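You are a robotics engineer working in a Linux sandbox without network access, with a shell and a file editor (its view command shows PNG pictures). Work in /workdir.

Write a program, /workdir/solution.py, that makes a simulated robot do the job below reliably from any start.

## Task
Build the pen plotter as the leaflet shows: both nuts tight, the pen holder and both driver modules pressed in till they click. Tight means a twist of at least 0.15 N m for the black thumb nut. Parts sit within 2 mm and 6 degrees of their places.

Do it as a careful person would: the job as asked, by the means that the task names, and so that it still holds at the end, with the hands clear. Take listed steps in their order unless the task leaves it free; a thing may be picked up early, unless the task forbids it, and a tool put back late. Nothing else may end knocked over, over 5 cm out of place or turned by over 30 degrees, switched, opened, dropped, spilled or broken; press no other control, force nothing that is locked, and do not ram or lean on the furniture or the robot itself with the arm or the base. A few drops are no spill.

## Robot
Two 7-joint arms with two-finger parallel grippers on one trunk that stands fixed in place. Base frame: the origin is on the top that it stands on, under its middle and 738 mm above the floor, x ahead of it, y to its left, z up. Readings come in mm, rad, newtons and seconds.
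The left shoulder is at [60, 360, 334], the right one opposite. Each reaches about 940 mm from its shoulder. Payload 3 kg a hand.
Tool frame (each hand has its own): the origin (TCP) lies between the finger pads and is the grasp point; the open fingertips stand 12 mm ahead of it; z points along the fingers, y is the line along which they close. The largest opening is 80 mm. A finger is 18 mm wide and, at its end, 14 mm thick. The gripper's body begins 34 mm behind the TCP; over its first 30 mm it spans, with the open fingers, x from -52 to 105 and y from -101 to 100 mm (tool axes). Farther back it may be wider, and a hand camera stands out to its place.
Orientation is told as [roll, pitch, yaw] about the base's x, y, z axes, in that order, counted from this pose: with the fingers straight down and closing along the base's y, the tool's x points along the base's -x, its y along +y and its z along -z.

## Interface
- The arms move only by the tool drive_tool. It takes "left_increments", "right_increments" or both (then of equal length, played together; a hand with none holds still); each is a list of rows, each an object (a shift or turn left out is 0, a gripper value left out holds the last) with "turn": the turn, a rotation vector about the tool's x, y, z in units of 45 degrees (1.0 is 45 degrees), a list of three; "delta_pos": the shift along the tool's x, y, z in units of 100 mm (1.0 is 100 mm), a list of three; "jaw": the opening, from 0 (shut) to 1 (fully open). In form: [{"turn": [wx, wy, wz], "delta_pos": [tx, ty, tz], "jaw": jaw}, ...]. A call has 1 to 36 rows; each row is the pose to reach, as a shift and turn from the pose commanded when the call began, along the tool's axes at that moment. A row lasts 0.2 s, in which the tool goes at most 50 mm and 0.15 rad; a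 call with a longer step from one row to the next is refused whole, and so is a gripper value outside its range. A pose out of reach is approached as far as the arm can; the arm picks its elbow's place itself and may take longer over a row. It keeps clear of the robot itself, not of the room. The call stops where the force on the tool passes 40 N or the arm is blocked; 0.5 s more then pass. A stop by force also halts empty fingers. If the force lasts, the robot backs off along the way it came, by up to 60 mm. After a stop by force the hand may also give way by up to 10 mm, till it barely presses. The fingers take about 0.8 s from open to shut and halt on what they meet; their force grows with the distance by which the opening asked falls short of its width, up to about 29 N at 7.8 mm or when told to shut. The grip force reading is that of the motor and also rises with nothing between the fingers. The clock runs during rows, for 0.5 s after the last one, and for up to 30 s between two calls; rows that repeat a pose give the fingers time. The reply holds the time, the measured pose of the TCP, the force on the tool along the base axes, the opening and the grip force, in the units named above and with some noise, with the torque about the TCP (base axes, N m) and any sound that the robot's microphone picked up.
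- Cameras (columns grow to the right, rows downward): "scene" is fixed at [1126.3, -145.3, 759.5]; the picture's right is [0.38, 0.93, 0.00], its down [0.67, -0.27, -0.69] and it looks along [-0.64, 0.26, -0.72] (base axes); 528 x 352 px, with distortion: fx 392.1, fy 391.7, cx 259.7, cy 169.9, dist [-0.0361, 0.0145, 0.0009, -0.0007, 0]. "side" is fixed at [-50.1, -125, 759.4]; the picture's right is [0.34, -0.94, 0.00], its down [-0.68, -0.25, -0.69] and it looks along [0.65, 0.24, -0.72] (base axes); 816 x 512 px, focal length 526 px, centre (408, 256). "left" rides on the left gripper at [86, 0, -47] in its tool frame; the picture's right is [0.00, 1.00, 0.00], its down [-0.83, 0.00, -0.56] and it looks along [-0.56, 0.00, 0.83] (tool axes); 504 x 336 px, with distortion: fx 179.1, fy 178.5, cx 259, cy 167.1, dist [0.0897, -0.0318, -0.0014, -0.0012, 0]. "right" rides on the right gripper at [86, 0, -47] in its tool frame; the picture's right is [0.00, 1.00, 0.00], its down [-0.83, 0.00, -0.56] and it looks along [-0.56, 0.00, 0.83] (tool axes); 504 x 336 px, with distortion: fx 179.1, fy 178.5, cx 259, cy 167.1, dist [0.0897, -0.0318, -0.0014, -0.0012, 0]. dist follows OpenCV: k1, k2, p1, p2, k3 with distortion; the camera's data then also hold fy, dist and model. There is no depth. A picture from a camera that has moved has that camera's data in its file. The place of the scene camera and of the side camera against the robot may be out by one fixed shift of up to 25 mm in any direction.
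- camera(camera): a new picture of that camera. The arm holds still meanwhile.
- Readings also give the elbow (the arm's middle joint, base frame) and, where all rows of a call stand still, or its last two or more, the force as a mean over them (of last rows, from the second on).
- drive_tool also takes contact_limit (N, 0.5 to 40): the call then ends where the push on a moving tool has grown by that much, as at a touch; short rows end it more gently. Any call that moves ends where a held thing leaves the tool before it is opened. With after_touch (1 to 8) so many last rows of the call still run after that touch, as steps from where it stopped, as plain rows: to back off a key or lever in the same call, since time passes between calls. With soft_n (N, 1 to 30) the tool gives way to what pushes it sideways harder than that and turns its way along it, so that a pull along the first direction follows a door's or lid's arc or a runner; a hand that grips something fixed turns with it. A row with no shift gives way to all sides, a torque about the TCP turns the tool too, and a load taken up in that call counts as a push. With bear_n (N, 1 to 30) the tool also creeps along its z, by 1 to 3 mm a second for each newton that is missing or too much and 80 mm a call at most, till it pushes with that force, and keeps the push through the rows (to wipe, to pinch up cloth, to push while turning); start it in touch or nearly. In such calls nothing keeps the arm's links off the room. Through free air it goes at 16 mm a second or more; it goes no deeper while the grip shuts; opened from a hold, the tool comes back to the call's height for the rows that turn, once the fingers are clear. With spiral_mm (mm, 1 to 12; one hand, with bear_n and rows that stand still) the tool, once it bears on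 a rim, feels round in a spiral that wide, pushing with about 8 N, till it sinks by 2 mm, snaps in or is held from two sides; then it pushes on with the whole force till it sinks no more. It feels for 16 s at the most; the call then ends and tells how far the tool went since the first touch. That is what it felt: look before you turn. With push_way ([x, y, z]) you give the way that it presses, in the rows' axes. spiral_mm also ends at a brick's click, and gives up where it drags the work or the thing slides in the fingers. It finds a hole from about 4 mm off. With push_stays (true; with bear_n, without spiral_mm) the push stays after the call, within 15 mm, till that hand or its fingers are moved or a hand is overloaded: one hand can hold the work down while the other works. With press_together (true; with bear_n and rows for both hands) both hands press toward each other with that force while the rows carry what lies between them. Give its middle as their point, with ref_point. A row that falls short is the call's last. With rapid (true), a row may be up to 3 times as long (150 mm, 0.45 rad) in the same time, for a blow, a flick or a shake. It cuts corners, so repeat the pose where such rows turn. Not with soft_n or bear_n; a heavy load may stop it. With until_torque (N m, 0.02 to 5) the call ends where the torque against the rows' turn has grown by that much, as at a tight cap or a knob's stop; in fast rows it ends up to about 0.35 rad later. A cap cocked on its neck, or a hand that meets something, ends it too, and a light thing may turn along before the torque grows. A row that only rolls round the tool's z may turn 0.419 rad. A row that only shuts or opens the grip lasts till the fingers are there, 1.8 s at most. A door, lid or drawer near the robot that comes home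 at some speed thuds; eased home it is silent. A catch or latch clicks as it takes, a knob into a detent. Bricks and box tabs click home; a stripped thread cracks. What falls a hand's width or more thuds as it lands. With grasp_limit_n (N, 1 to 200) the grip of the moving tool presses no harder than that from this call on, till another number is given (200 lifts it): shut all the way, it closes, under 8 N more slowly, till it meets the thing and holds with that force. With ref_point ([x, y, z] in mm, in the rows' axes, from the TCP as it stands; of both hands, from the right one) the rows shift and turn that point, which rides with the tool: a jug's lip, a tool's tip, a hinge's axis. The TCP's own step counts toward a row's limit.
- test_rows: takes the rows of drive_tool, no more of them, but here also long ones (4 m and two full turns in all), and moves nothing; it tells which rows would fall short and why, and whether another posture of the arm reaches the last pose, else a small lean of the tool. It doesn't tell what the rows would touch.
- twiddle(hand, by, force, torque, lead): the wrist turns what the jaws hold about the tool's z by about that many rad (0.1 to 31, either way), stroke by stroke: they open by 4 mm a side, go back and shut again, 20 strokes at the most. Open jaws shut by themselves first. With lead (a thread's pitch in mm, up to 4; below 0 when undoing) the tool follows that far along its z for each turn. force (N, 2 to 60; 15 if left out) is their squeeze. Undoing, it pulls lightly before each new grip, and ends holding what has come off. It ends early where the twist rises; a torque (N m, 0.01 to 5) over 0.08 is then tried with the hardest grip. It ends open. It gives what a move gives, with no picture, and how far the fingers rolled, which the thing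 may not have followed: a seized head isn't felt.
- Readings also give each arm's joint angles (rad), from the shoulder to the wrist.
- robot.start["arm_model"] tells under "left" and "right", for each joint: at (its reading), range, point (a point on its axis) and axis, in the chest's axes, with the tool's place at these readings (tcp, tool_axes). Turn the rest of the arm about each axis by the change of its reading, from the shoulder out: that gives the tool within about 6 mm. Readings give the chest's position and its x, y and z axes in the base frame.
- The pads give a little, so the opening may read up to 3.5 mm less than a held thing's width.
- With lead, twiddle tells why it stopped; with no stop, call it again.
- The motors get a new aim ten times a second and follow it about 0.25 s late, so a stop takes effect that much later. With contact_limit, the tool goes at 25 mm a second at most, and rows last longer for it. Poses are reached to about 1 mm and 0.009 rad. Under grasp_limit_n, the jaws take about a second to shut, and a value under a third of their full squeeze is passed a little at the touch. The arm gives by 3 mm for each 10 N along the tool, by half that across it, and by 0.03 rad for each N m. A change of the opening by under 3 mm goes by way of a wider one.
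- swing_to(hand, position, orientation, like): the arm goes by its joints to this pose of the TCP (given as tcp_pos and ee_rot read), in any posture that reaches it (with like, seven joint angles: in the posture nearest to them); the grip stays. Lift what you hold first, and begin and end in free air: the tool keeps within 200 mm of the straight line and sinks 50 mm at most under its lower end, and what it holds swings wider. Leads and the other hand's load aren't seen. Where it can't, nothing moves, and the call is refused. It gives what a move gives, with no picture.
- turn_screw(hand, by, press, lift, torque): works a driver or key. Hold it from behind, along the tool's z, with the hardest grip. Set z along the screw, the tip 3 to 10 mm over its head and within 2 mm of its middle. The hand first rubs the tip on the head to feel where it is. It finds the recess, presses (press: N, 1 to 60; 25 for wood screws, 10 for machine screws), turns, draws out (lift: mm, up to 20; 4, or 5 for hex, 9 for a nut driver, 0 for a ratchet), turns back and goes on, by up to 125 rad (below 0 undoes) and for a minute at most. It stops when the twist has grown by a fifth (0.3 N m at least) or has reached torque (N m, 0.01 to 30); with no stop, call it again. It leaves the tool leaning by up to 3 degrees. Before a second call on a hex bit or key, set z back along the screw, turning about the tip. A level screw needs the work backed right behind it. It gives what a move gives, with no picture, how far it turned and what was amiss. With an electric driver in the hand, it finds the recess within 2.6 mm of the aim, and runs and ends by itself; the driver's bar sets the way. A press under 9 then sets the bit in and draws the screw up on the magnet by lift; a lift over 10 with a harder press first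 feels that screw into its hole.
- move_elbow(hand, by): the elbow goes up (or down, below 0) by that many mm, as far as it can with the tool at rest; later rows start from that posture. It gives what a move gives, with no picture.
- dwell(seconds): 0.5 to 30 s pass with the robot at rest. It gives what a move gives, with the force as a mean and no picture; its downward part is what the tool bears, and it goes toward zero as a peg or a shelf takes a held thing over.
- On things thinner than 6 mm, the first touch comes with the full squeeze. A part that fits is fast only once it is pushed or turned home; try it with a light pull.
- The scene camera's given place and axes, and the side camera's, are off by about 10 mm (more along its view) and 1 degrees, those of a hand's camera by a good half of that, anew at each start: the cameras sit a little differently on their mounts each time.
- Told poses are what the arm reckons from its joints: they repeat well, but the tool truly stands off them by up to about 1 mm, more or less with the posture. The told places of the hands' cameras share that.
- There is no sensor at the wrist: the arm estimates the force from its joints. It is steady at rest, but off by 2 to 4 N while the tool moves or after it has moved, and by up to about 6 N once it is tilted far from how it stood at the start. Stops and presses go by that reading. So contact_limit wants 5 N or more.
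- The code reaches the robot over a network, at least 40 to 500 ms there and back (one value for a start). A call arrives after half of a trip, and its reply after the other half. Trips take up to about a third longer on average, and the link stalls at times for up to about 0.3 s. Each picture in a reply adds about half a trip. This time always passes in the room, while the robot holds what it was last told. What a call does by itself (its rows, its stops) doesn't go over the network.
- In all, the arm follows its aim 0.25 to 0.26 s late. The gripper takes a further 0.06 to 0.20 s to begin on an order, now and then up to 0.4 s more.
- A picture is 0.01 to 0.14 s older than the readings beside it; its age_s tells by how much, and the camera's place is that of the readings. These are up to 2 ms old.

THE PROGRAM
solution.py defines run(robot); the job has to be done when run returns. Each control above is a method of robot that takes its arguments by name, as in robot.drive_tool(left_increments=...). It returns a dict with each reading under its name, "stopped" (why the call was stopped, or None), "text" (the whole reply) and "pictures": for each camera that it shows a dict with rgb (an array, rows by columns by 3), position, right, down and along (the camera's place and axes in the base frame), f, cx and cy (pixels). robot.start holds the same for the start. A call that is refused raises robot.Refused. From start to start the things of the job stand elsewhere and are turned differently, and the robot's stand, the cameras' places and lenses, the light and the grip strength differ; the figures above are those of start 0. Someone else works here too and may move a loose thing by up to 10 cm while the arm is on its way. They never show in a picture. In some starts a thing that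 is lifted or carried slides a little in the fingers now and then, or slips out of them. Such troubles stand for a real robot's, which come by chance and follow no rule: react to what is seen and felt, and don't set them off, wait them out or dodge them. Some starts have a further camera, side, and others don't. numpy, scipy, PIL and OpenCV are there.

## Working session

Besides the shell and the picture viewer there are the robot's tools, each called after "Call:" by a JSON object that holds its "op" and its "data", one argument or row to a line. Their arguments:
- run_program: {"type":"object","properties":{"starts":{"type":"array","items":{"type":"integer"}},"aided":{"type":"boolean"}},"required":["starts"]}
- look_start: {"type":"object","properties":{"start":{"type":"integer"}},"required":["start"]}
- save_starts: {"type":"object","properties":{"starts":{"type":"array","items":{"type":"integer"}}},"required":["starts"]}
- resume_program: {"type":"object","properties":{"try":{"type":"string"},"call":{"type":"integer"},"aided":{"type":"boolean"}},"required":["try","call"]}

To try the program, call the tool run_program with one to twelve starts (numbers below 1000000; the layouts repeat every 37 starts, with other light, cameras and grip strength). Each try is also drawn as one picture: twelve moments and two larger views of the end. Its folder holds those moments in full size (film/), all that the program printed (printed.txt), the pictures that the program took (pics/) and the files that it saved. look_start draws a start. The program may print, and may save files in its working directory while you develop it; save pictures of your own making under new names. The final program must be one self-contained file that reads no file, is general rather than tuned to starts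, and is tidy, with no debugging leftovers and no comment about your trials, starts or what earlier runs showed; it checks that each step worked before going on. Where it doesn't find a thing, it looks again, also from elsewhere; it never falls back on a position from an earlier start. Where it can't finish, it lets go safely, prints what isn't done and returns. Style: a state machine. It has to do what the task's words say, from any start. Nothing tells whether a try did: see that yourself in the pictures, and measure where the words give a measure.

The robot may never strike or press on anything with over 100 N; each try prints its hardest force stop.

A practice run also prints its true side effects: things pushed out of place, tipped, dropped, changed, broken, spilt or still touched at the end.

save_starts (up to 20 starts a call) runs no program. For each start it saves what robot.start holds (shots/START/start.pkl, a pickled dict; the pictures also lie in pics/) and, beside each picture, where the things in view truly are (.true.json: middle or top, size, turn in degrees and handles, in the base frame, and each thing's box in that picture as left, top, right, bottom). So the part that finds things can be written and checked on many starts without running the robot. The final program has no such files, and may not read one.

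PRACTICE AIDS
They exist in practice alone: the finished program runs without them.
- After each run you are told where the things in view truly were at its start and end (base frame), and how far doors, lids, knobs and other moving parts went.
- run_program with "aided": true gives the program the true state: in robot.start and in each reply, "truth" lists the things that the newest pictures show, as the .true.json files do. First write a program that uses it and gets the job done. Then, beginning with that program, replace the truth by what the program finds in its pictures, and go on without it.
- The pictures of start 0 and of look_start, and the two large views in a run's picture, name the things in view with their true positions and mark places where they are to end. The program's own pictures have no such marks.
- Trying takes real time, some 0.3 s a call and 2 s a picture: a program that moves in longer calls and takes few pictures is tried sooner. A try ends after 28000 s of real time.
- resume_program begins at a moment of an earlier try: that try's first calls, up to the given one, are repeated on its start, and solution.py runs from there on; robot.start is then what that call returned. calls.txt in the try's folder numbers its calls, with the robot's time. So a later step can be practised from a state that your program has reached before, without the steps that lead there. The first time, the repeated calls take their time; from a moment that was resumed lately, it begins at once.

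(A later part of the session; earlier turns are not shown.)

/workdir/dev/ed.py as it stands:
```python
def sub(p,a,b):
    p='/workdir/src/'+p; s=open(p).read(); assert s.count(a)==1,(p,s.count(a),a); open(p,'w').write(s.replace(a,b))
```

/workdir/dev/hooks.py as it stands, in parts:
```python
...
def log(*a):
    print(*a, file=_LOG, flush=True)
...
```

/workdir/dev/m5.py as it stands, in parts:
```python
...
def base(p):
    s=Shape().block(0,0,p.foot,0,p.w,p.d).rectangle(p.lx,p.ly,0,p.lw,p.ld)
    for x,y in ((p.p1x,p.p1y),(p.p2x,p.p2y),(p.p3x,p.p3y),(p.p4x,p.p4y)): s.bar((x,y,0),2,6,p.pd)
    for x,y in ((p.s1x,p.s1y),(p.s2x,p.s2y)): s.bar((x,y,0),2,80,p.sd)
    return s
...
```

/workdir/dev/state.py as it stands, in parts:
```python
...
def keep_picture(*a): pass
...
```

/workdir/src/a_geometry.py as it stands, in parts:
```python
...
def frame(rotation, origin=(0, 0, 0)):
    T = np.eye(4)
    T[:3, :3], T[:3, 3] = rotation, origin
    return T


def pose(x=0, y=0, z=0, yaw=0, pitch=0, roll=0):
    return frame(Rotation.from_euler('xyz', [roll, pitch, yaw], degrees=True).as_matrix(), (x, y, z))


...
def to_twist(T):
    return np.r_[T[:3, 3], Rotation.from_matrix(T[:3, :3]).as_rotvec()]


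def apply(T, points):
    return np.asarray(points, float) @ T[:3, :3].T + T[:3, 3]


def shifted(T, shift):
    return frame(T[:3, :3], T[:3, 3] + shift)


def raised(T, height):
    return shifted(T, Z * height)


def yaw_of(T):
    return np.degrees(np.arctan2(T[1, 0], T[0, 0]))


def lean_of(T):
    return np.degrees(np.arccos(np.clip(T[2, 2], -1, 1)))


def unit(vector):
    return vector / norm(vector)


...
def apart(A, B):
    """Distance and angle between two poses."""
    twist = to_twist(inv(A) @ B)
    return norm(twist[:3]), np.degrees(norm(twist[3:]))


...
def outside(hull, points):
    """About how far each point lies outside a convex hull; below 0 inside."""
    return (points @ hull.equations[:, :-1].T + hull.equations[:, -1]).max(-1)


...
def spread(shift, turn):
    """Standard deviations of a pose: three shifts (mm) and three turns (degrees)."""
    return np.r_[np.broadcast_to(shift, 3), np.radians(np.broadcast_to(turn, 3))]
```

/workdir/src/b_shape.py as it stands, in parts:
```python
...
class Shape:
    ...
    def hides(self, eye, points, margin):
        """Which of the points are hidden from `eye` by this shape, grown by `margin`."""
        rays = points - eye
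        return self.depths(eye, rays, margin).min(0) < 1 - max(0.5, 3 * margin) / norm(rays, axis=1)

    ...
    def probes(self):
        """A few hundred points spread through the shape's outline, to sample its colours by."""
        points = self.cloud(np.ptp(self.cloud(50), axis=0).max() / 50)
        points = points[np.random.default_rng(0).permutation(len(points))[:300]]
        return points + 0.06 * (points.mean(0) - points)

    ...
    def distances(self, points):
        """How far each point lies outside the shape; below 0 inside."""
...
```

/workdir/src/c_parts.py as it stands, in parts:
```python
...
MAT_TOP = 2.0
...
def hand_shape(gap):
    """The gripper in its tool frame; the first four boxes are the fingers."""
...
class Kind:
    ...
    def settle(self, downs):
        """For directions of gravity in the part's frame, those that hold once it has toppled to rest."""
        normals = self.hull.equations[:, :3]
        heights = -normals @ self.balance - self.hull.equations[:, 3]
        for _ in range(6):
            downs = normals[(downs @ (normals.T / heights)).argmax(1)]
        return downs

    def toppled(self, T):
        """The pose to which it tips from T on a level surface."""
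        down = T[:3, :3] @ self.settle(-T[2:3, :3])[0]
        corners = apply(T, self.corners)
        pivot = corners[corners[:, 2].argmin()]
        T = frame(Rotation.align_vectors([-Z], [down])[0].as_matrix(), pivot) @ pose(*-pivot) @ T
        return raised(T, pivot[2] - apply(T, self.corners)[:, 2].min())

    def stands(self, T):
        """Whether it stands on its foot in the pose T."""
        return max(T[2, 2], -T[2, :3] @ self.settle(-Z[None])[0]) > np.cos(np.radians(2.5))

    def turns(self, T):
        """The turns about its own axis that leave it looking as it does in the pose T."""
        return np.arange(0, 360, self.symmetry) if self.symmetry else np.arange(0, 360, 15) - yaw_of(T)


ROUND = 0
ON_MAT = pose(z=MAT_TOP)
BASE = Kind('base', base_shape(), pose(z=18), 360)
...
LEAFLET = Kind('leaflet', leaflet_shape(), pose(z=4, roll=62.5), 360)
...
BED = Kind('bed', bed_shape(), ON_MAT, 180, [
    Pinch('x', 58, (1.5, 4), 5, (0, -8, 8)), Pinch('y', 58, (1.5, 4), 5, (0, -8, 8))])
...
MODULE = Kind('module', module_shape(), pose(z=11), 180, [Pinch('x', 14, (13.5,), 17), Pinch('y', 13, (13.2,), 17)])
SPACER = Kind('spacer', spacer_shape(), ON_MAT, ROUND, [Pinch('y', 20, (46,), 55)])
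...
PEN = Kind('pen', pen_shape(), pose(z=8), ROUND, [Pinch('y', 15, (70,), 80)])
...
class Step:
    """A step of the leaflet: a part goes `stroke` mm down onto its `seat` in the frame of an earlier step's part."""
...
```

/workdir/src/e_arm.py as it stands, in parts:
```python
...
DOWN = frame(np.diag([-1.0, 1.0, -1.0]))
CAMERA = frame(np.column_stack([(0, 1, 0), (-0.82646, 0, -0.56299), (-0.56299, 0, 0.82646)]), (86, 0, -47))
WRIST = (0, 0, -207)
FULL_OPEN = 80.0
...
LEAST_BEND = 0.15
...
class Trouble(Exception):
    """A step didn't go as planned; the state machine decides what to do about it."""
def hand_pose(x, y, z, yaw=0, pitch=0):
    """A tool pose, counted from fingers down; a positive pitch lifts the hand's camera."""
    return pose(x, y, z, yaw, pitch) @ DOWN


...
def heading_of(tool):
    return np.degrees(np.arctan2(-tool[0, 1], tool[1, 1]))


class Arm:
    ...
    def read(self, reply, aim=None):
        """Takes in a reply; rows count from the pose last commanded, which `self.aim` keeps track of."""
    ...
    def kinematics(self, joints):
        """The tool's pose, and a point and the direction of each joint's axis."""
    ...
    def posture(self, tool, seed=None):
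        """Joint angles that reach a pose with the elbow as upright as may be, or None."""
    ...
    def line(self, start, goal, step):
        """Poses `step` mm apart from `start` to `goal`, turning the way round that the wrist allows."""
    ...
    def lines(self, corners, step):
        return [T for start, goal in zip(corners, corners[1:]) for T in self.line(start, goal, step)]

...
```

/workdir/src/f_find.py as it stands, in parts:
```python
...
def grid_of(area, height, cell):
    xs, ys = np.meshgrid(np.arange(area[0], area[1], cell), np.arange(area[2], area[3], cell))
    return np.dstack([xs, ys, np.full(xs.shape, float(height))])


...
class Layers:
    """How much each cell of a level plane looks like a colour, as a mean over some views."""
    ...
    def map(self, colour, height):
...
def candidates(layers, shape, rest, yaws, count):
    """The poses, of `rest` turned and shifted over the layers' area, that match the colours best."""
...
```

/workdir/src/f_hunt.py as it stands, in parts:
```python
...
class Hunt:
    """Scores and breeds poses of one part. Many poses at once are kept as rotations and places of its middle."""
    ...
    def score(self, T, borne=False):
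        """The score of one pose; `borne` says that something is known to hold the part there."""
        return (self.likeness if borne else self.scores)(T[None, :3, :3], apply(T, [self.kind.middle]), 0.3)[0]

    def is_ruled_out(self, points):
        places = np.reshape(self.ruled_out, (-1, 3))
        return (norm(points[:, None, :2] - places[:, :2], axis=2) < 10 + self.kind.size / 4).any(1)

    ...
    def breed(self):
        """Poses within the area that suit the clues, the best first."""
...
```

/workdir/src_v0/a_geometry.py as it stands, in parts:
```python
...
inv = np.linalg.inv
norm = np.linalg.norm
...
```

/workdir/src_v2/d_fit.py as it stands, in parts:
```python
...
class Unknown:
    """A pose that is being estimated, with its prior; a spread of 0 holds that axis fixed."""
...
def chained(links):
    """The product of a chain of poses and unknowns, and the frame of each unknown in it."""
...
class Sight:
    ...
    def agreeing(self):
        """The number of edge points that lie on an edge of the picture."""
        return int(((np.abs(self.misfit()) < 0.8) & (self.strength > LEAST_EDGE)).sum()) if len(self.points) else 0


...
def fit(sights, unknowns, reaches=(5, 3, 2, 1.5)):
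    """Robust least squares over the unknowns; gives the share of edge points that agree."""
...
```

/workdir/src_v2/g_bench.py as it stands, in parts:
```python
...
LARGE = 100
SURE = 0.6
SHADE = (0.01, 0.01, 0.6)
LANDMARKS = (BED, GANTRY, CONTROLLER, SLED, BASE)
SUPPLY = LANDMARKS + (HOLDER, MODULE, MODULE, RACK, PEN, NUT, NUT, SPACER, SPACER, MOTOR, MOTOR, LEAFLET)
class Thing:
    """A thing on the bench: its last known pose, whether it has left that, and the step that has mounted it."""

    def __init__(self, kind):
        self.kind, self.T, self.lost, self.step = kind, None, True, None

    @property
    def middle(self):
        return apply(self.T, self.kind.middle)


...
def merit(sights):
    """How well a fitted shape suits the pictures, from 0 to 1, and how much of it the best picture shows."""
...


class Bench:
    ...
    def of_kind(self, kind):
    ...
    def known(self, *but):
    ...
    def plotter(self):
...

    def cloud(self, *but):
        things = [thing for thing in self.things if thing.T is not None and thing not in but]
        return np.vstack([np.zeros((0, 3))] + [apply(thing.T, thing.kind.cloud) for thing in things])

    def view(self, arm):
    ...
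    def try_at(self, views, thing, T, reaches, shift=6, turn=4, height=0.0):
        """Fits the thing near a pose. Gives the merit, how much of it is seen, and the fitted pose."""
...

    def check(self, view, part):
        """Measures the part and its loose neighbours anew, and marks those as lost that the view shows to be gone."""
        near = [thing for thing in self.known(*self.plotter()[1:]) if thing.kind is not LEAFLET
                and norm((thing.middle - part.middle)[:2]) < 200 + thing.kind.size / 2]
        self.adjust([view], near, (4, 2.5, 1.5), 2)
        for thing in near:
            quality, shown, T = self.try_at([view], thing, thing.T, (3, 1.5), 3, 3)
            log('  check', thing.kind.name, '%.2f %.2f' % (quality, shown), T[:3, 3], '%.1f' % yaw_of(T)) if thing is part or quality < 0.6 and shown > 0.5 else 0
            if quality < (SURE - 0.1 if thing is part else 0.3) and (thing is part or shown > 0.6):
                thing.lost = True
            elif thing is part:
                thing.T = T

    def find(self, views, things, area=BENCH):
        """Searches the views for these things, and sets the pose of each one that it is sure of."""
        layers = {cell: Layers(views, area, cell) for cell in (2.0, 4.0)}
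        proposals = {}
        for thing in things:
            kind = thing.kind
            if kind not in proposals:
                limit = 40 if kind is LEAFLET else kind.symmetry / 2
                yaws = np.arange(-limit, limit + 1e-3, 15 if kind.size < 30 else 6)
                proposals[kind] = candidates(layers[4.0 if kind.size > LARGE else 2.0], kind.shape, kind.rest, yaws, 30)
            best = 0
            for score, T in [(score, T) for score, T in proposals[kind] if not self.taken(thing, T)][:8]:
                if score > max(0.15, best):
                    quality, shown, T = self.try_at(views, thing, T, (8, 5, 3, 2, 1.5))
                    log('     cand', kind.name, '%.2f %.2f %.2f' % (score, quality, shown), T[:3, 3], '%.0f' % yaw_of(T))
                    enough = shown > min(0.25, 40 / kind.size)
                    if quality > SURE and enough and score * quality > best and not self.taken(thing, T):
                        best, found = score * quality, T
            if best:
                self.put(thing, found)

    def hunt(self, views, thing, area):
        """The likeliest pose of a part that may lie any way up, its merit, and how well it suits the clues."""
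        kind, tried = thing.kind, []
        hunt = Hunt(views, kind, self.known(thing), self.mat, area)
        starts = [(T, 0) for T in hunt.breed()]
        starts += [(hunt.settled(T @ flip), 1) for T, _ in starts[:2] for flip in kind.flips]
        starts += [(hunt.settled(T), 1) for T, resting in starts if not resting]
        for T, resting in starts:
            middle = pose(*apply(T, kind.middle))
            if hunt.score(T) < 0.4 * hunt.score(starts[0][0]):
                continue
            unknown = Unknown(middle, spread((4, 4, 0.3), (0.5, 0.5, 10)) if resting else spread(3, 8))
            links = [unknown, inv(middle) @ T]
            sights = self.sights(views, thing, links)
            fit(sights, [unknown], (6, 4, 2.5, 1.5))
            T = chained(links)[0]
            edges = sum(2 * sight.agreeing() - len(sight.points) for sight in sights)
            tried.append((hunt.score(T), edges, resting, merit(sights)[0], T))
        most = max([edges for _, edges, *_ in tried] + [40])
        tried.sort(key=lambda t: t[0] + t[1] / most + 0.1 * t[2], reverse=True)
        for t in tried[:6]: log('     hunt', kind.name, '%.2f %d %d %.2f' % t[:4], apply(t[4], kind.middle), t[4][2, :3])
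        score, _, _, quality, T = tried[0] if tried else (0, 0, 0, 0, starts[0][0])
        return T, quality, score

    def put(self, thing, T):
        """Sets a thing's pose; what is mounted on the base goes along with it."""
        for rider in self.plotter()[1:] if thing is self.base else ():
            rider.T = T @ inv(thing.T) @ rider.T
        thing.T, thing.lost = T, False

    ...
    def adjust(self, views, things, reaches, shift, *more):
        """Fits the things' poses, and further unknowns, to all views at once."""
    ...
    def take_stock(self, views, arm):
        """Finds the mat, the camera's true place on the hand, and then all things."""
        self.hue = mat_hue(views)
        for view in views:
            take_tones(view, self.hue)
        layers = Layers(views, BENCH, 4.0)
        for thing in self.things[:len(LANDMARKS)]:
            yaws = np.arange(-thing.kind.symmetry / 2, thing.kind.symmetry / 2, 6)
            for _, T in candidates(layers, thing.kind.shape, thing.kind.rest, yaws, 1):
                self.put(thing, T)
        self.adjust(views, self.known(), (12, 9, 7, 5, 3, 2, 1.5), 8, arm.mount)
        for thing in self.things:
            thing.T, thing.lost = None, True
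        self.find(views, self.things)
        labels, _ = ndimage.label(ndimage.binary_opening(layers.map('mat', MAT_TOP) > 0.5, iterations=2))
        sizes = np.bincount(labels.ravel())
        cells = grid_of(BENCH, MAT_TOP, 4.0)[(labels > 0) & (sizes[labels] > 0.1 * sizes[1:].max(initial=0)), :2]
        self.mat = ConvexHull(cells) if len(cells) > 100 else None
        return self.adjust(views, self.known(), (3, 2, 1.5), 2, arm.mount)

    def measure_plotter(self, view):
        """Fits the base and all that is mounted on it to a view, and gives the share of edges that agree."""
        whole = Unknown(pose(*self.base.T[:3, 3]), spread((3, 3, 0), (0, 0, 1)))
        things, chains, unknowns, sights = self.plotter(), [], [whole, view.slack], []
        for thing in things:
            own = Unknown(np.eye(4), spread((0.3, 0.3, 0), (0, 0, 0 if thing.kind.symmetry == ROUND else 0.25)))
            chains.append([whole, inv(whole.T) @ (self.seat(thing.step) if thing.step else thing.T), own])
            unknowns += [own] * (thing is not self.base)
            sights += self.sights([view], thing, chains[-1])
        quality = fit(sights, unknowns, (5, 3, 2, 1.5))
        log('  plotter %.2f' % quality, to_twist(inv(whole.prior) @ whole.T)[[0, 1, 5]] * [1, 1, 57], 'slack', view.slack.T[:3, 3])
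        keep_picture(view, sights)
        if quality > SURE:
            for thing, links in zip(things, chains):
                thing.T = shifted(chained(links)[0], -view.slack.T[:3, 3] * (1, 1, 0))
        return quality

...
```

```bash
cd /workdir/dev; python3 - <<'E'
from ed import sub
p='/workdir/src/g_bench.py'
sub('g_bench.py','''SURE = 0.6
''','''SURE = 0.6
GONE = 0.3
''')
sub('g_bench.py','''    """A thing on the bench: its last known pose, whether it has left that, and the step that has mounted it."""

    def __init__(self, kind):
        self.kind, self.T, self.lost, self.step = kind, None, True, None
''','''    """A thing on the bench. A lost one has left its pose T and may have one of the hints; if upset, any way up."""

    def __init__(self, kind):
        self.kind, self.T, self.step, self.fastened = kind, None, None, False
        self.lost, self.upset, self.hints, self.searches = True, False, [], 0
''')
sub('g_bench.py','''    def cloud(self, *but):''','''    def off_seat(self, step, T):
        """How far a part in the pose T is from a step's seat: sideways, upward, and in degrees."""
        N, period = inv(self.seat(step)) @ T, step.kind.symmetry
        turn = abs((yaw_of(N) + period / 2) % period - period / 2) if period else 0
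        return norm(N[:2, 3]), N[2, 3], max(lean_of(N), turn)

    def is_seated(self, step, T):
        aside, high, angle = self.off_seat(step, T)
        return aside < 2 and -5 < high < (1.3 if step.fastening else 2) and angle < 6

    def has_entered(self, step, T):
        aside, high, angle = self.off_seat(step, T)
        return aside < 3 and -5 < high < step.stroke - 1 and angle < 6

    def lose(self, thing, *hints):
        """Notes that a thing is not where it was, and so what is mounted on it is in doubt as well."""
        for rider in self.plotter()[1:]:
            if thing.step and rider.step and rider.step.parent == thing.step.name:
                self.lose(rider)
        thing.upset |= bool(hints or thing.step)
        thing.lost, thing.step, thing.searches, thing.hints = True, None, 0, list(hints or [thing.T])

    def cloud(self, *but):''')
s=open(p).read()
a=s.index('    def check(self, view, part):'); b=s.index('    def find(self, views')
s=s[:a]+'''    def check(self, view, part):
        """Measures a part anew, and notes whether it or a loose neighbour is gone."""
        near = [thing for thing in self.known(*self.plotter()[1:]) if thing.kind is not LEAFLET
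                and norm((thing.middle - part.middle)[:2]) < 200 + thing.kind.size / 2]
        self.adjust([view], near, (4, 2.5, 1.5), 2)
        self.notice([view], [thing for thing in near if thing is not part])
        quality, shown, T = self.try_at([view], part, part.T, (3, 1.5), 3, 3)
        log('  check', part.kind.name, '%.2f %.2f' % (quality, shown), T[:3, 3], '%.1f' % yaw_of(T))
        if quality > SURE - 0.1:
            part.T = T
        elif shown > 0.15:
            self.lose(part)

    def notice(self, views, things):
        """Notes which of the things the views show to be gone."""
        for thing in things:
            quality, shown, _ = self.try_at(views, thing, thing.T, (3, 1.5), 3, 3)
            if shown > 0.6 and quality < GONE and not thing.lost:
                log('  gone', thing.kind.name, '%.2f %.2f' % (quality, shown), thing.middle)
                self.lose(thing)

    def confirm(self, views, part):
        """Notes it if the views show that a mounted part does not sit in its place."""
        quality, shown, T = self.try_at(views, part, self.seat(part.step), (5, 3, 2, 1.5), 1, 3, 3)
        log('  seated', part.step.name, '%.2f %.2f' % (quality, shown), np.array(self.off_seat(part.step, T)))
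        if shown > 0.3 and (quality < GONE or not self.is_seated(part.step, T)):
            self.lose(part, self.seat(part.step), raised(self.seat(part.step), 4))

'''+s[b:]
a=s.index('    def hunt(self, views, thing, area):'); b=s.index('    def put(self, thing, T):')
s=s[:a]+'''    def find_plotter(self, views, area):
        """Searches the views for the base together with what is mounted on it."""
        tried = [(SURE, self.base.T)]
        for _, T in candidates(Layers(views, area, 4.0), BASE.shape, BASE.rest, np.arange(-180, 180, 6), 6):
            self.put(self.base, T)
            tried.append((self.measure_plotter(views, (10, 7, 5, 3, 2, 1.5), 8), self.base.T))
        quality, T = max(tried, key=lambda t: t[0])
        self.put(self.base, T)
        self.base.lost = quality <= SURE

    def hunt(self, views, part, area, ruled_out=()):
        """The likeliest pose of a part that may lie any way up, and its merit."""
        hunt = Hunt(views, part.kind, self.known(part), self.mat, area, ruled_out)
        bred = hunt.breed()
        turned = [T @ flip for T in bred[:2] for flip in part.kind.flips]
        starts = [(T, 'leaning') for T in bred] + [(hunt.settled(T), 'resting') for T in bred + turned]
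        starts += [(T, 'hinted') for T in part.hints if not hunt.is_ruled_out(apply(T, [part.kind.middle]))[0]]
        tried = []
        for T, how in starts:
            if T is not bred[0] and hunt.score(T, how == 'hinted') < 0.4 * hunt.score(bred[0]):
                continue
            middle = pose(*apply(T, part.kind.middle))
            unknown = Unknown(middle, LEEWAYS[how])
            links = [unknown, inv(middle) @ T]
            sights = self.sights(views, part, links)
            fit(sights, [unknown], (6, 4, 2.5, 1.5))
            T = chained(links)[0]
            edges = sum(2 * sight.agreeing() - len(sight.points) for sight in sights)
            tried.append((hunt.score(T, how == 'hinted') + 0.1 * (how != 'leaning'), edges, merit(sights)[0], T))
        most = max([edges for _, edges, *_ in tried] + [40])
        tried.sort(key=lambda t: t[0] + t[1] / most, reverse=True)
        log('\\n'.join('     hunt %s %.2f %d %.2f %s %s' % (part.kind.name, *t[:3], apply(t[3], part.kind.middle), t[3][2, :3]) for t in tried[:4]))
        _, _, quality, T = tried[0]
        return (T @ part.kind.flips[0] if part.kind is SPACER and T[2, 2] < 0 else T), quality

'''+s[b:]
a=s.index('    def measure_plotter(self, view):')
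s=s[:a]+'''    def measure_plotter(self, views, reaches=(5, 3, 2, 1.5), shift=3):
        """Fits the base and all that is mounted on it to the views, and gives the share of edges that agree."""
        whole = Unknown(pose(*self.base.T[:3, 3]), spread((shift, shift, 0), (0, 0, shift / 3)))
        things, chains, unknowns, sights = self.plotter(), [], [whole] + [view.slack for view in views], []
        for thing in things:
            own = Unknown(np.eye(4), spread((0.3, 0.3, 0), (0, 0, 0 if thing.kind.symmetry == ROUND else 0.25)))
            chains.append([whole, inv(whole.T) @ (self.seat(thing.step) if thing.step else thing.T), own])
            unknowns += [own] * (thing is not self.base)
            sights += self.sights(views, thing, chains[-1])
        quality = fit(sights, unknowns, reaches)
        slack = np.mean([view.slack.T[:3, 3] for view in views], 0) * (1, 1, 0)
        log('  plotter %.2f' % quality, to_twist(inv(whole.prior) @ whole.T)[[0, 1, 5]] * [1, 1, 57], 'slack', views[-1].slack.T[:3, 3])
        keep_picture(views[-1], sights)
        if quality > SURE:
            for thing, links in zip(things, chains):
                thing.T = shifted(chained(links)[0], -slack)
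        return quality


'''
s=s.replace('''LANDMARKS = (BED''','''LEEWAYS = {'leaning': spread(3, 8), 'resting': spread((4, 4, 0.3), (0.5, 0.5, 10)), 'hinted': spread(2, (1, 1, 5))}
LANDMARKS = (BED''')
s=s.replace('''        self.mat = ConvexHull(cells) if len(cells) > 100 else None
''','''        if len(cells) < 100:
            raise Trouble('the mat is not to be seen')
        self.mat = ConvexHull(cells)
''')
open(p,'w').write(s)
E
cat > /workdir/src/h_grips.py <<'E'
# ----------------------------------------------------------------------------
# Grips: from above for a part that stands, and from any side for one that has fallen
# ----------------------------------------------------------------------------

PLAY = 10
ARM_RADIUS = 60
PLUMB_PITCHES = (0, 7, -7, 13, -13, 19, -19, 26, -26, 34, 42)
FREE_PITCHES = (-35, -25, -15, 0, 15, 30, 45, 55)
PAD = np.array(list(itertools.product(np.arange(-8, 8.1, 2), [0], np.arange(-4, 10.1, 2))))
FINGER = np.array(list(itertools.product(np.arange(-12, 12.1, 2), [0], np.arange(-34, 14.1, 2))))
TILTS = np.array([(pitch, roll) for roll in range(-40, 41, 10) for pitch in range(-90, 106, 5)])
ATTITUDES = np.array([pose(roll=roll) @ hand_pose(0, 0, 0, 0, pitch) for pitch, roll in TILTS])
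LONGEST_FALL = 14


@dataclass
class Grip:
    """The tool's pose in a part's frame. A plumb grip is approached from straight above, others along the fingers."""
    tool: np.ndarray
    width: float
    cost: float = 0
    plumb: bool = False

    @property
    def opening(self):
        return min(FULL_OPEN, self.width + PLAY)

    def away(self, tool):
        return Z if self.plumb else -tool[:3, 2]


@cache
def plumb_grips(kind):
    """The grips on a part that stands, the handiest first."""
    grips = []
    for pinch, pitch in itertools.product(kind.pinches, PLUMB_PITCHES):
        heading, angle = 90 * (pinch.across == 'x'), np.radians(pitch)
        headings = (heading, heading - 180) if kind.symmetry == 360 else (heading,)
        for (rank, shift), floor, heading in itertools.product(enumerate(pinch.shifts), pinch.floors, headings):
            height = floor + 12 * np.cos(angle) + 9.5 * abs(np.sin(angle))
            x, y = pinch.centre + shift * (Y if pinch.across == 'x' else X)[:2]
            tool = hand_pose(x, y, pinch.height, heading, pitch) @ pose(z=(pinch.height - height) / np.cos(angle))
            cost = pinch.cost + 1.5 * rank + 2.5 * (floor - pinch.floors[0]) + abs(pitch) * (0.4 if pitch > 0 else 0.6)
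            grips.append(Grip(tool, pinch.width, cost, True))
    return sorted(grips, key=lambda grip: grip.cost)


def hand_depths(opening, downs):
    """How far the fingers, and the rest of hand and wrist, need room along directions in the tool frame."""
    boxes = hand_shape(opening).boxes
    depths = (boxes[:, :, None] * downs).max(1).sum(-1)
    return depths[:4].max(0) + 1.3, np.maximum(depths[4:].max(0) + 4, downs @ WRIST + ARM_RADIUS + 15)


def closing_ways(kind, T):
    """The directions, not far from level, along which fingers may close on a part in the pose T."""
    axes = T[:3, :3].T
    if kind.symmetry == ROUND:
        level = np.degrees(np.arctan2(T[2, 1], T[2, 0]))
        axes = [axes[2]] + [(T @ pose(yaw=level + turn))[:3, 1] for turn in range(0, 180, 30)]
    return [sign * axis for axis in axes for sign in (1, -1) if abs(axis[2]) < 0.45]


class Flanks:
    """The two sides of a part that fingers meet when they close along the y of the frame F (in the part's)."""

    def __init__(self, kind, F):
        corners = apply(inv(F), kind.corners)[:, ::2]
        self.low, self.high = corners.min(0), corners.max(0)
        xs, zs = np.meshgrid(*map(np.arange, self.low - 1.5, self.high + 2), indexing='ij')
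        cells = apply(F, np.c_[xs.ravel(), 0 * xs.ravel(), zs.ravel()])
        self.heights = np.array([1e5 * (1 - kind.shape.depths(eye, cells - eye).min(0)).reshape(xs.shape)
                                 for eye in apply(F, (1e5 * Y, -1e5 * Y))]).clip(-1e3)

    def at(self, points):
        cells = np.clip(points[..., ::2] - self.low + 2, 0, np.array(self.heights.shape[1:]) - 1).astype(int)
        return self.heights[:, cells[..., 0], cells[..., 1]]


def free_grips(kind, T):
    """Grips that suit a part as it lies, the firmest first."""
    grips, palm = [], hand_shape(0)
    palm.boxes = palm.boxes[4:]
    foot = apply(T, kind.corners)[:, 2].min()
    for closing in closing_ways(kind, T):
        down = unit(closing * closing[2] - Z)
        F = inv(T) @ frame(np.c_[np.cross(closing, down), closing, down], apply(T, kind.balance))
        flanks = Flanks(kind, F)
        xs = np.r_[0, np.linspace(flanks.low[0] - 4, flanks.high[0] + 4, 15)]
        places = np.array(list(itertools.product(xs, [0], np.arange(flanks.low[1] - 11, flanks.high[1] - 11, 1)[:40])))
        stretches = np.minimum(4, 5 * (places[:, 0] - xs[1]) // (xs[-1] - xs[1]))
        for pitch in FREE_PITCHES:
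            turn = pose(pitch=pitch)
            tops = flanks.at(places[:, None] + apply(turn, FINGER)).max(2)
            touching = (flanks.at(places[:, None] + apply(turn, PAD)) > tops[..., None] - 0.5).all(0)
            widths, counts = tops.sum(0), np.maximum(touching.sum(1), 1)
            contacts = touching @ PAD / counts[:, None]
            costs = 90 / counts + 0.5 * norm(contacts - 3 * Z, axis=1) + 0.04 * abs(pitch)
            costs += 0.05 * norm(places + apply(turn, contacts), axis=1)
            tcps = places + np.outer((tops[0] - tops[1]) / 2, Y)
            heights = apply(T @ F, tcps)[:, 2]
            valid = (counts >= 8) & (2 < widths) & (widths < FULL_OPEN - 8)
            fingers, body = hand_depths(widths[valid].max(initial=0) + PLAY, -(T @ F @ turn)[2:3, :3])
            valid &= (heights - fingers > foot) & (heights - body > MAT_TOP)
            for stretch in range(5):
                lowest = -np.inf
                for k in sorted(np.flatnonzero(valid & (stretches == stretch)), key=lambda k: costs[k])[:12]:
                    tool = F @ pose(*tcps[k]) @ turn
                    if heights[k] > lowest and palm.distances(apply(inv(tool), kind.corners_and_bars)).min() > 4:
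                        grips.append(Grip(tool, widths[k], costs[k]))
                        lowest = heights[k] + 2.5 if lowest < 0 else np.inf
    return sorted(grips, key=lambda grip: grip.cost)


def landings(kind, grip):
    """Poses over the origin in which to let go of a part, with their costs; the best leave it upright, gently."""
    gravity = -ATTITUDES[:, 2, :3]
    downs = gravity @ grip.tool[:3, :3].T
    rests = kind.settle(downs)
    balanced, settled = (((kind.corners - kind.balance) @ ways.T).max(0) for ways in (downs, rests))
    falls = np.maximum(*hand_depths(grip.opening, gravity)) - balanced - downs @ (kind.balance - grip.tool[:3, 3])
    falls = falls.clip(0)
    leans = np.degrees(np.arccos(np.clip(np.abs(rests[:, 2]) if kind is SPACER else -rests[:, 2], -1, 1)))
    leans = ndimage.maximum_filter1d(leans.reshape(len(set(TILTS[:, 1])), -1), 3).ravel()
    costs = 0.4 * leans + 0.8 * (balanced - settled) + 2.5 * falls + np.abs(TILTS) @ (0.04, 0.1)
    for k in np.argsort(costs):
        if falls[k] < LONGEST_FALL:
            T = frame((ATTITUDES[k] @ inv(grip.tool))[:3, :3], Z * (MAT_TOP + falls[k] + balanced[k]))
            yield costs[k], T @ pose(*-kind.balance)


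E
sed -i 's/kind.corners_and_bars/kind.cloud/' /workdir/src/h_grips.py
mv /workdir/src/i_job.py /workdir/src/k_job.py; mv /workdir/src/h_plan.py /workdir/src/j_plan.py
cat > /workdir/src/i_ways.py <<'E'
# ----------------------------------------------------------------------------
# Ways: poses and paths that keep hand, arm and load clear of everything on the bench
# ----------------------------------------------------------------------------

HUB = (480, 70)
MARGIN = 16
HOVER = 100


def hand_clearance(tool, hand, cloud):
    """How far the hand stands off the bench top and the points of the cloud."""
    points = apply(inv(tool), cloud[norm(cloud - apply(tool, (20, 0, -70)), axis=1) < 175])
    lowest = tool[2, 3] + (hand.boxes * tool[2, :3]).min(1).sum(1).min()
    return min(lowest - MAT_TOP, hand.distances(points).min() if len(points) else np.inf)


def arm_clearance(arm, joints, cloud):
    """How far the wrist and the forearm stand off the bench top and the points of the cloud."""
    tool, points, _ = arm.kinematics(joints)
    corners = [apply(tool, (0, 0, -175)), apply(tool, (0, 0, -240)), points[5], points[3]]
    least = min(corner[2] for corner in corners)
    cloud = cloud[cloud[:, 2] > least - ARM_RADIUS - 30]
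    for a, b in zip(corners, corners[1:]):
        share = np.clip((cloud - a) @ (b - a) / ((b - a) @ (b - a)), 0, 1)
        least = min(least, norm(cloud - a - np.outer(share, b - a), axis=1).min(initial=np.inf))
    return least - ARM_RADIUS


def stance_cost(arm, tool, grip, cloud):
    """What speaks against bringing the open hand to this pose for a grip."""
    if norm(apply(tool, WRIST) - arm.shoulder) > 810:
        return np.inf
    hand, away = hand_shape(grip.opening), grip.away(tool)
    hand.boxes[0, 1, 1], hand.boxes[2, 0, 1] = -grip.width / 2, grip.width / 2
    if hand_clearance(tool, hand, cloud) < 0.7:
        return np.inf
    room = min(hand_clearance(shifted(tool, away * lift), hand, cloud) for lift in range(6, HOVER, 16))
    joints = arm.posture(tool) if room > 2.5 else None
    if joints is None or arm.posture(shifted(tool, away * HOVER), joints) is None:
        return np.inf
    if arm_clearance(arm, joints, cloud) < 12:
        return np.inf
    to_limits = min(*(joints - arm.limits[:, 0]), *(arm.limits[:, 1] - joints), joints[5] - LEAST_BEND)
    return 2.5 * max(0, 7 - room) + 20 * max(0, 0.3 - to_limits) + 0.02 * abs(heading_of(tool) + 20)


def reachable(arm, poses, cloud, joints=None):
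    """Whether the arm can pass through the poses without a leap, clear of the cloud."""
    for k, T in enumerate(poses):
        before, joints = joints, arm.posture(T, joints)
        if joints is None or arm_clearance(arm, joints, cloud) < 8 or k and np.abs(joints - before).max() > 0.8:
            return False
    return True


class Relief:
    """For each place on the bench, the height from which on nothing is within a margin."""
    CELL = 4

    def __init__(self, cloud, margin, floor=0):
        heights = np.zeros((400, 400))
        np.maximum.at(heights, self.cells(cloud), cloud[:, 2])
        self.heights = np.maximum(floor, ndimage.maximum_filter(heights, 2 * margin // self.CELL + 1) + margin)

    def cells(self, points):
        return tuple(np.clip(points[:, :2] / self.CELL + (50, 200), 0, 399).astype(int).T)

    def rise(self, points):
        """By how much the points must go up to be clear."""
        return (self.heights[self.cells(points)] - points[:, 2]).max()


def way(arm, goal, cloud, floor, load=None):
    """Corners of a way straight up, across and straight down to the goal. A load (points in the tool frame) goes
    no higher than it must to pass above `floor` and clear of the cloud."""
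    relief, start = Relief(cloud, MARGIN, floor), arm.aim
    body = hand_shape(FULL_OPEN).cloud(14) if load is None else np.vstack([hand_shape(arm.gap).cloud(14), load])
    hub = (HUB[0], HUB[1] * np.sign(arm.shoulder[1]), min(start[2, 3], goal[2, 3]))
    levelled = [hand_pose(*T[:3, 3], heading_of(T)) for T in (start, goal)]
    detours = ([], [outward(arm, start, goal)], levelled, [frame(T[:3, :3], hub) for T in (start, goal)],
               [levelled[0], *(frame(T[:3, :3], hub) for T in levelled), levelled[1]])
    slopes = -16 * (np.abs(np.arange(-30, 31)) - 3).clip(0)
    for extra, detour in itertools.product((0, 60, 140), detours):
        poses = [start] + arm.lines([start, *detour, goal], 8)
        rises = np.array([relief.rise(apply(T, body)) + extra for T in poses])
        rises[[0, -1]] = rises[[0, -1]].clip(0)
        heights = np.array([T[2, 3] for T in poses]) + (rises.clip(0) if load is None else rises)
        heights = ndimage.grey_dilation(heights, structure=slopes, mode='nearest')
        corners = [raised(T, height - T[2, 3]) for T, height in zip(poses, heights)]
        corners = corners[:-1:3] + corners[-1:] + [goal]
        if reachable(arm, corners[min(2, len(corners) - 1):], cloud, arm.joints):
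            return corners
    raise Trouble(f'the {arm.side} hand finds no clear way')


def outward(arm, start, goal):
    """A pose between two others, at a comfortable distance from the shoulder."""
    poses = arm.line(start, goal, 30)
    middle = poses[len(poses) // 2]
    offset = (middle[:3, 3] - arm.shoulder) * (1, 1, 0)
    return shifted(middle, offset * (480 / norm(offset) - 1))


def lookouts(arm, bench, point, distance, count=3):
    """Tool poses from which the hand's camera sees a point from well different sides, in the order of their turn."""
    cloud, hand, options = bench.cloud(), hand_shape(FULL_OPEN), []
    for heading, pitch, more in itertools.product(range(0, 360, 30), (0, 15, 30, -15), (0, 30, 60)):
        tool = hand_pose(*point, heading, pitch) @ pose(z=-distance - more)
        eye = (tool @ CAMERA)[:3, 3]
        hidden = any(thing.kind.shape.hides(apply(inv(thing.T), eye), apply(inv(thing.T), [point]), 0)[0]
                     for thing in bench.known())
        options.append((0.1 * more + 0.1 * abs(pitch) + 10 * hidden, unit(eye - point), tool))
    chosen = []
    while options and len(chosen) < count:
        options.sort(key=lambda option: option[0] - 20 * min([norm(option[1] - side) for side, _ in chosen] + [0.8]))
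        _, side, tool = options.pop(0)
        if tool[0, 3] > 200 and hand_clearance(tool, hand, cloud) > 20 and reachable(arm, [tool], cloud):
            if arm.posture(tool)[3] < 2.65 and reachable(arm, [raised(tool, 50)], cloud):
                chosen.append((side, tool))
    tools = sorted((tool for _, tool in chosen), key=arm.heading)
    return tools[::-1] if tools and arm.heading(arm.aim) > np.mean([arm.heading(T) for T in tools]) else tools


E
cat > /workdir/src/j_plan.py <<'E'
# ----------------------------------------------------------------------------
# Planning: which part is moved next, where to, and by which grip
# ----------------------------------------------------------------------------

AWKWARD = 35


@dataclass
class Plan:
    """A move of a part. At both ends a symmetric part counts as turned about its own axis."""
    part: Thing
    step: Step
    arm: Arm
    grip: Grip
    cost: float
    source_turn: float = 0
    target_turn: float = 0


class Mover:
    """Plans the moves of one part, as if the `absent` things weren't there. Grips that failed before cost more."""

    def __init__(self, bench, part, setbacks, *absent):
        self.bench, self.part, self.kind = bench, part, part.kind
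        self.setbacks = [plan for plan in setbacks if plan.part is part]
        self.cloud = bench.cloud(part, *absent)
        self.pickups = {}

    @cached_property
    def free_grips(self):
        return free_grips(self.kind, self.part.T)

    def handicap(self, arm, grip):
        earlier = [apart(plan.grip.tool, grip.tool) for plan in self.setbacks if plan.arm is arm]
        return grip.cost + 25 * (arm.side == 'right') + sum(5 + 20 * (mm < 4 and angle < 5) for mm, angle in earlier)

    def stance(self, arm, T, grip, turns):
        """The least cost of holding the part in the pose T by a grip, and the turn that gives it."""
        return min((stance_cost(arm, T @ pose(yaw=turn) @ grip.tool, grip, self.cloud), turn) for turn in turns)

    def pickup(self, arm, grip):
        key = arm.side, id(grip)
        if key not in self.pickups:
            self.pickups[key] = self.stance(arm, self.part.T, grip, self.kind.turns(self.part.T) if grip.plumb else [0])
        return self.pickups[key]

    def direct(self, step, arms, source=None):
        """The best plan straight to a step's seat from where the part lies, or from `source`; None if there is none."""
        seat, best = self.bench.seat(step), None
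        if source is not None or self.kind.stands(self.part.T):
            grips = plumb_grips(self.kind)
        else:
            grips = [grip for grip in self.free_grips if lean_of(grip.tool @ DOWN) < 75] if self.kind is PEN else []
        for arm, grip in itertools.product(arms, grips):
            lean = lean_of(grip.tool @ DOWN)
            cost, bound = self.handicap(arm, grip) + 0.2 * max(0, lean - 45), best.cost if best else np.inf
            if cost >= bound or step.fastening == 'screw' and lean > 1:
                continue
            pickup = (self.pickup(arm, grip) if source is None
                      else self.stance(arm, source, grip, self.kind.turns(source)))
            if cost + pickup[0] < bound:
                delivery = self.stance(arm, seat, grip, self.kind.turns(seat))
                if cost + pickup[0] + delivery[0] < bound:
                    best = Plan(self.part, step, arm, grip, cost + pickup[0] + delivery[0], pickup[1], delivery[1])
        return best

    def spots(self, T, count):
        """Costs and poses for the part on bare mat, as shifts of T, those with most room to topple in first."""
        outline = np.vstack([apply(N, self.kind.shape.probes[:40]) for N in (T, self.kind.toppled(T))])[:, :2]
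        centre = apply(T, self.kind.middle)[:2]
        places = grid_of((280, 760, -120, 330), 0, 20).reshape(-1, 3)[:, :2]
        outlines = places[:, None] + outline - centre
        room = cKDTree(self.cloud[:, :2]).query(outlines)[0].min(1)
        from_tall = cKDTree(self.cloud[self.cloud[:, 2] > 40, :2]).query(places)[0]
        on_mat = -outside(self.bench.mat, outlines).max(1)
        costs = (0.25 * (130 - from_tall).clip(0) + 0.5 * (45 - room).clip(0) + 0.2 * (50 - on_mat).clip(0) +
                 0.02 * norm(places - self.part.middle[:2], axis=1) + 0.2 * (norm(places - HUB, axis=1) - 200).clip(0))
        chosen = []
        for k in np.argsort(costs):
            if len(chosen) < count and min(room[k], on_mat[k]) > 12:
                chosen += [k] * all(norm(places[k] - places[j]) > 50 for j in chosen)
        return [(costs[k], shifted(T, (*(places[k] - centre), 0))) for k in chosen]

    def stopover(self, arms, yaw, suits):
        """A plan that takes a standing part to a spot on the mat that `suits`, or None."""
        for _, spot in self.spots(pose(z=MAT_TOP, yaw=yaw), 8):
            plan = self.direct(Step('stopover', self.kind, None, spot, 0), arms)
            if plan and suits(spot):
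                return plan
        return None

    def landing(self, arm, grip, start, bound=np.inf):
        """The best plan, of a cost under `bound`, to lay the part on the mat from a grip at the tool pose `start`."""
        options = []
        for cost, T in itertools.islice(landings(self.kind, grip), 0, 6, 5):
            for heading in range(0, 360, 30) if cost < bound else ():
                options += [(cost + 0.4 * more, spot) for more, spot in self.spots(pose(yaw=heading) @ T, 3)]
        best = None
        for cost, spot in sorted(options, key=lambda option: option[0]):
            tool = spot @ grip.tool
            cost += 0.02 * abs(arm.heading(tool) - arm.heading(start))
            cost += stance_cost(arm, tool, grip, self.cloud) if cost < bound else 0
            if cost < bound and reachable(arm, arm.line(raised(start, 100), raised(tool, 100), 30), self.cloud):
                best, bound = Plan(self.part, Step('landing', self.kind, None, spot, 0), arm, grip, cost), cost
        return best

    def righting(self, arms):
        """The best plan to take the part as it lies to the mat, as nearly upright as one move can; or None."""
        options = [(self.handicap(arm, grip), next(landings(self.kind, grip), [np.inf])[0], arm, grip)
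                   for grip in self.free_grips for arm in arms]
        best, bound, tried = None, np.inf, 0
        for cost, least, arm, grip in sorted(options, key=lambda option: option[0] + option[1]):
            if cost + least + 10 >= bound or tried == (5 if best else 15):
                break
            cost += self.pickup(arm, grip)[0]
            if cost + least + 10 < bound:
                tried += 1
                plan = self.landing(arm, grip, self.part.T @ grip.tool, bound - cost)
                if plan:
                    best, bound = plan, cost + plan.cost
        return best


def next_move(bench, left, right, step, setbacks):
    """The plan for a step's part: to its seat if that is handy, else to the mat, else a neighbour's out of the way."""
    arms, pen = [left, right], bench.of_kind(PEN)[0]
    loose = [thing for thing in bench.known(*bench.plotter()) if thing.kind.pinches]
    strays = [thing for thing in loose if BASE.shape.distances(
        apply(inv(bench.base.T), apply(thing.T, thing.kind.cloud)) * (1, 1, 0)).min() < 3]
    parts = [thing for thing in loose if thing.kind is step.kind]
    if step.kind is MODULE and pen.T is not None:
        parts.sort(key=lambda part: norm(part.middle - pen.middle))
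    parts = ([part for part in parts if bench.has_entered(step, part.T)] or
             [part for part in parts if part in strays or not part.kind.stands(part.T)] or parts)
    for stray in strays:
        plan = None if stray in parts else Mover(bench, stray, setbacks).righting(arms)
        if plan:
            return plan
    movers = [Mover(bench, part, setbacks) for part in parts]
    direct = [plan for plan in (mover.direct(step, [left]) for mover in movers) if plan]
    if step.kind is not MODULE:
        direct.sort(key=lambda plan: plan.cost)
    if direct and (direct[0].cost < AWKWARD or bench.has_entered(step, direct[0].part.T)):
        return direct[0]
    for mover in movers:
        plan = detour(mover, step, arms)
        if plan:
            return plan
    for part in parts:
        plan = clearing(bench, part, loose, step, arms, setbacks)
        if plan:
            return plan
    return direct[0] if direct else next(filter(None, (mover.righting(arms) for mover in movers)), None)


def detour(mover, step, arms):
    """A plan that brings a part to a place on the mat from which it can go to its seat."""
    part, later = mover.part, Mover(mover.bench, mover.part, [])
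    if not part.kind.stands(part.T):
        return mover.righting(arms)
    if part.kind.rest is not ON_MAT:
        return None
    return mover.stopover(arms, yaw_of(mover.bench.seat(step)),
                          lambda spot: norm((spot - part.T)[:3, 3]) > 15 and later.direct(step, arms[:1], spot))


def clearing(bench, part, loose, step, arms, setbacks):
    """A plan that takes a loose neighbour out of the way of the fingers."""
    near = [thing for thing in loose if thing is not part and thing.kind.rest is ON_MAT
            and norm(thing.middle - part.middle) < 120 + thing.kind.size / 2]
    near.sort(key=lambda thing: norm(thing.middle - part.middle))
    for absent in [[thing] for thing in near] + list(itertools.combinations(near, 2)):
        mover = Mover(bench, part, setbacks, *absent)
        if part.kind.stands(part.T):
            plan = mover.direct(step, arms[:1])
            helps = plan and plan.cost < AWKWARD
        else:
            helps = any(mover.pickup(arms[0], grip)[0] < np.inf for grip in mover.free_grips)
        for thing in absent if helps else ():
            mover = Mover(bench, thing, setbacks)
            plan = (mover.stopover(arms, yaw_of(thing.T), lambda spot: norm(spot[:3, 3] - part.middle) > 130)
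                    if thing.kind.stands(thing.T) else mover.righting(arms))
            if plan:
                return plan
    return None


E
```

```text
(no output)
```

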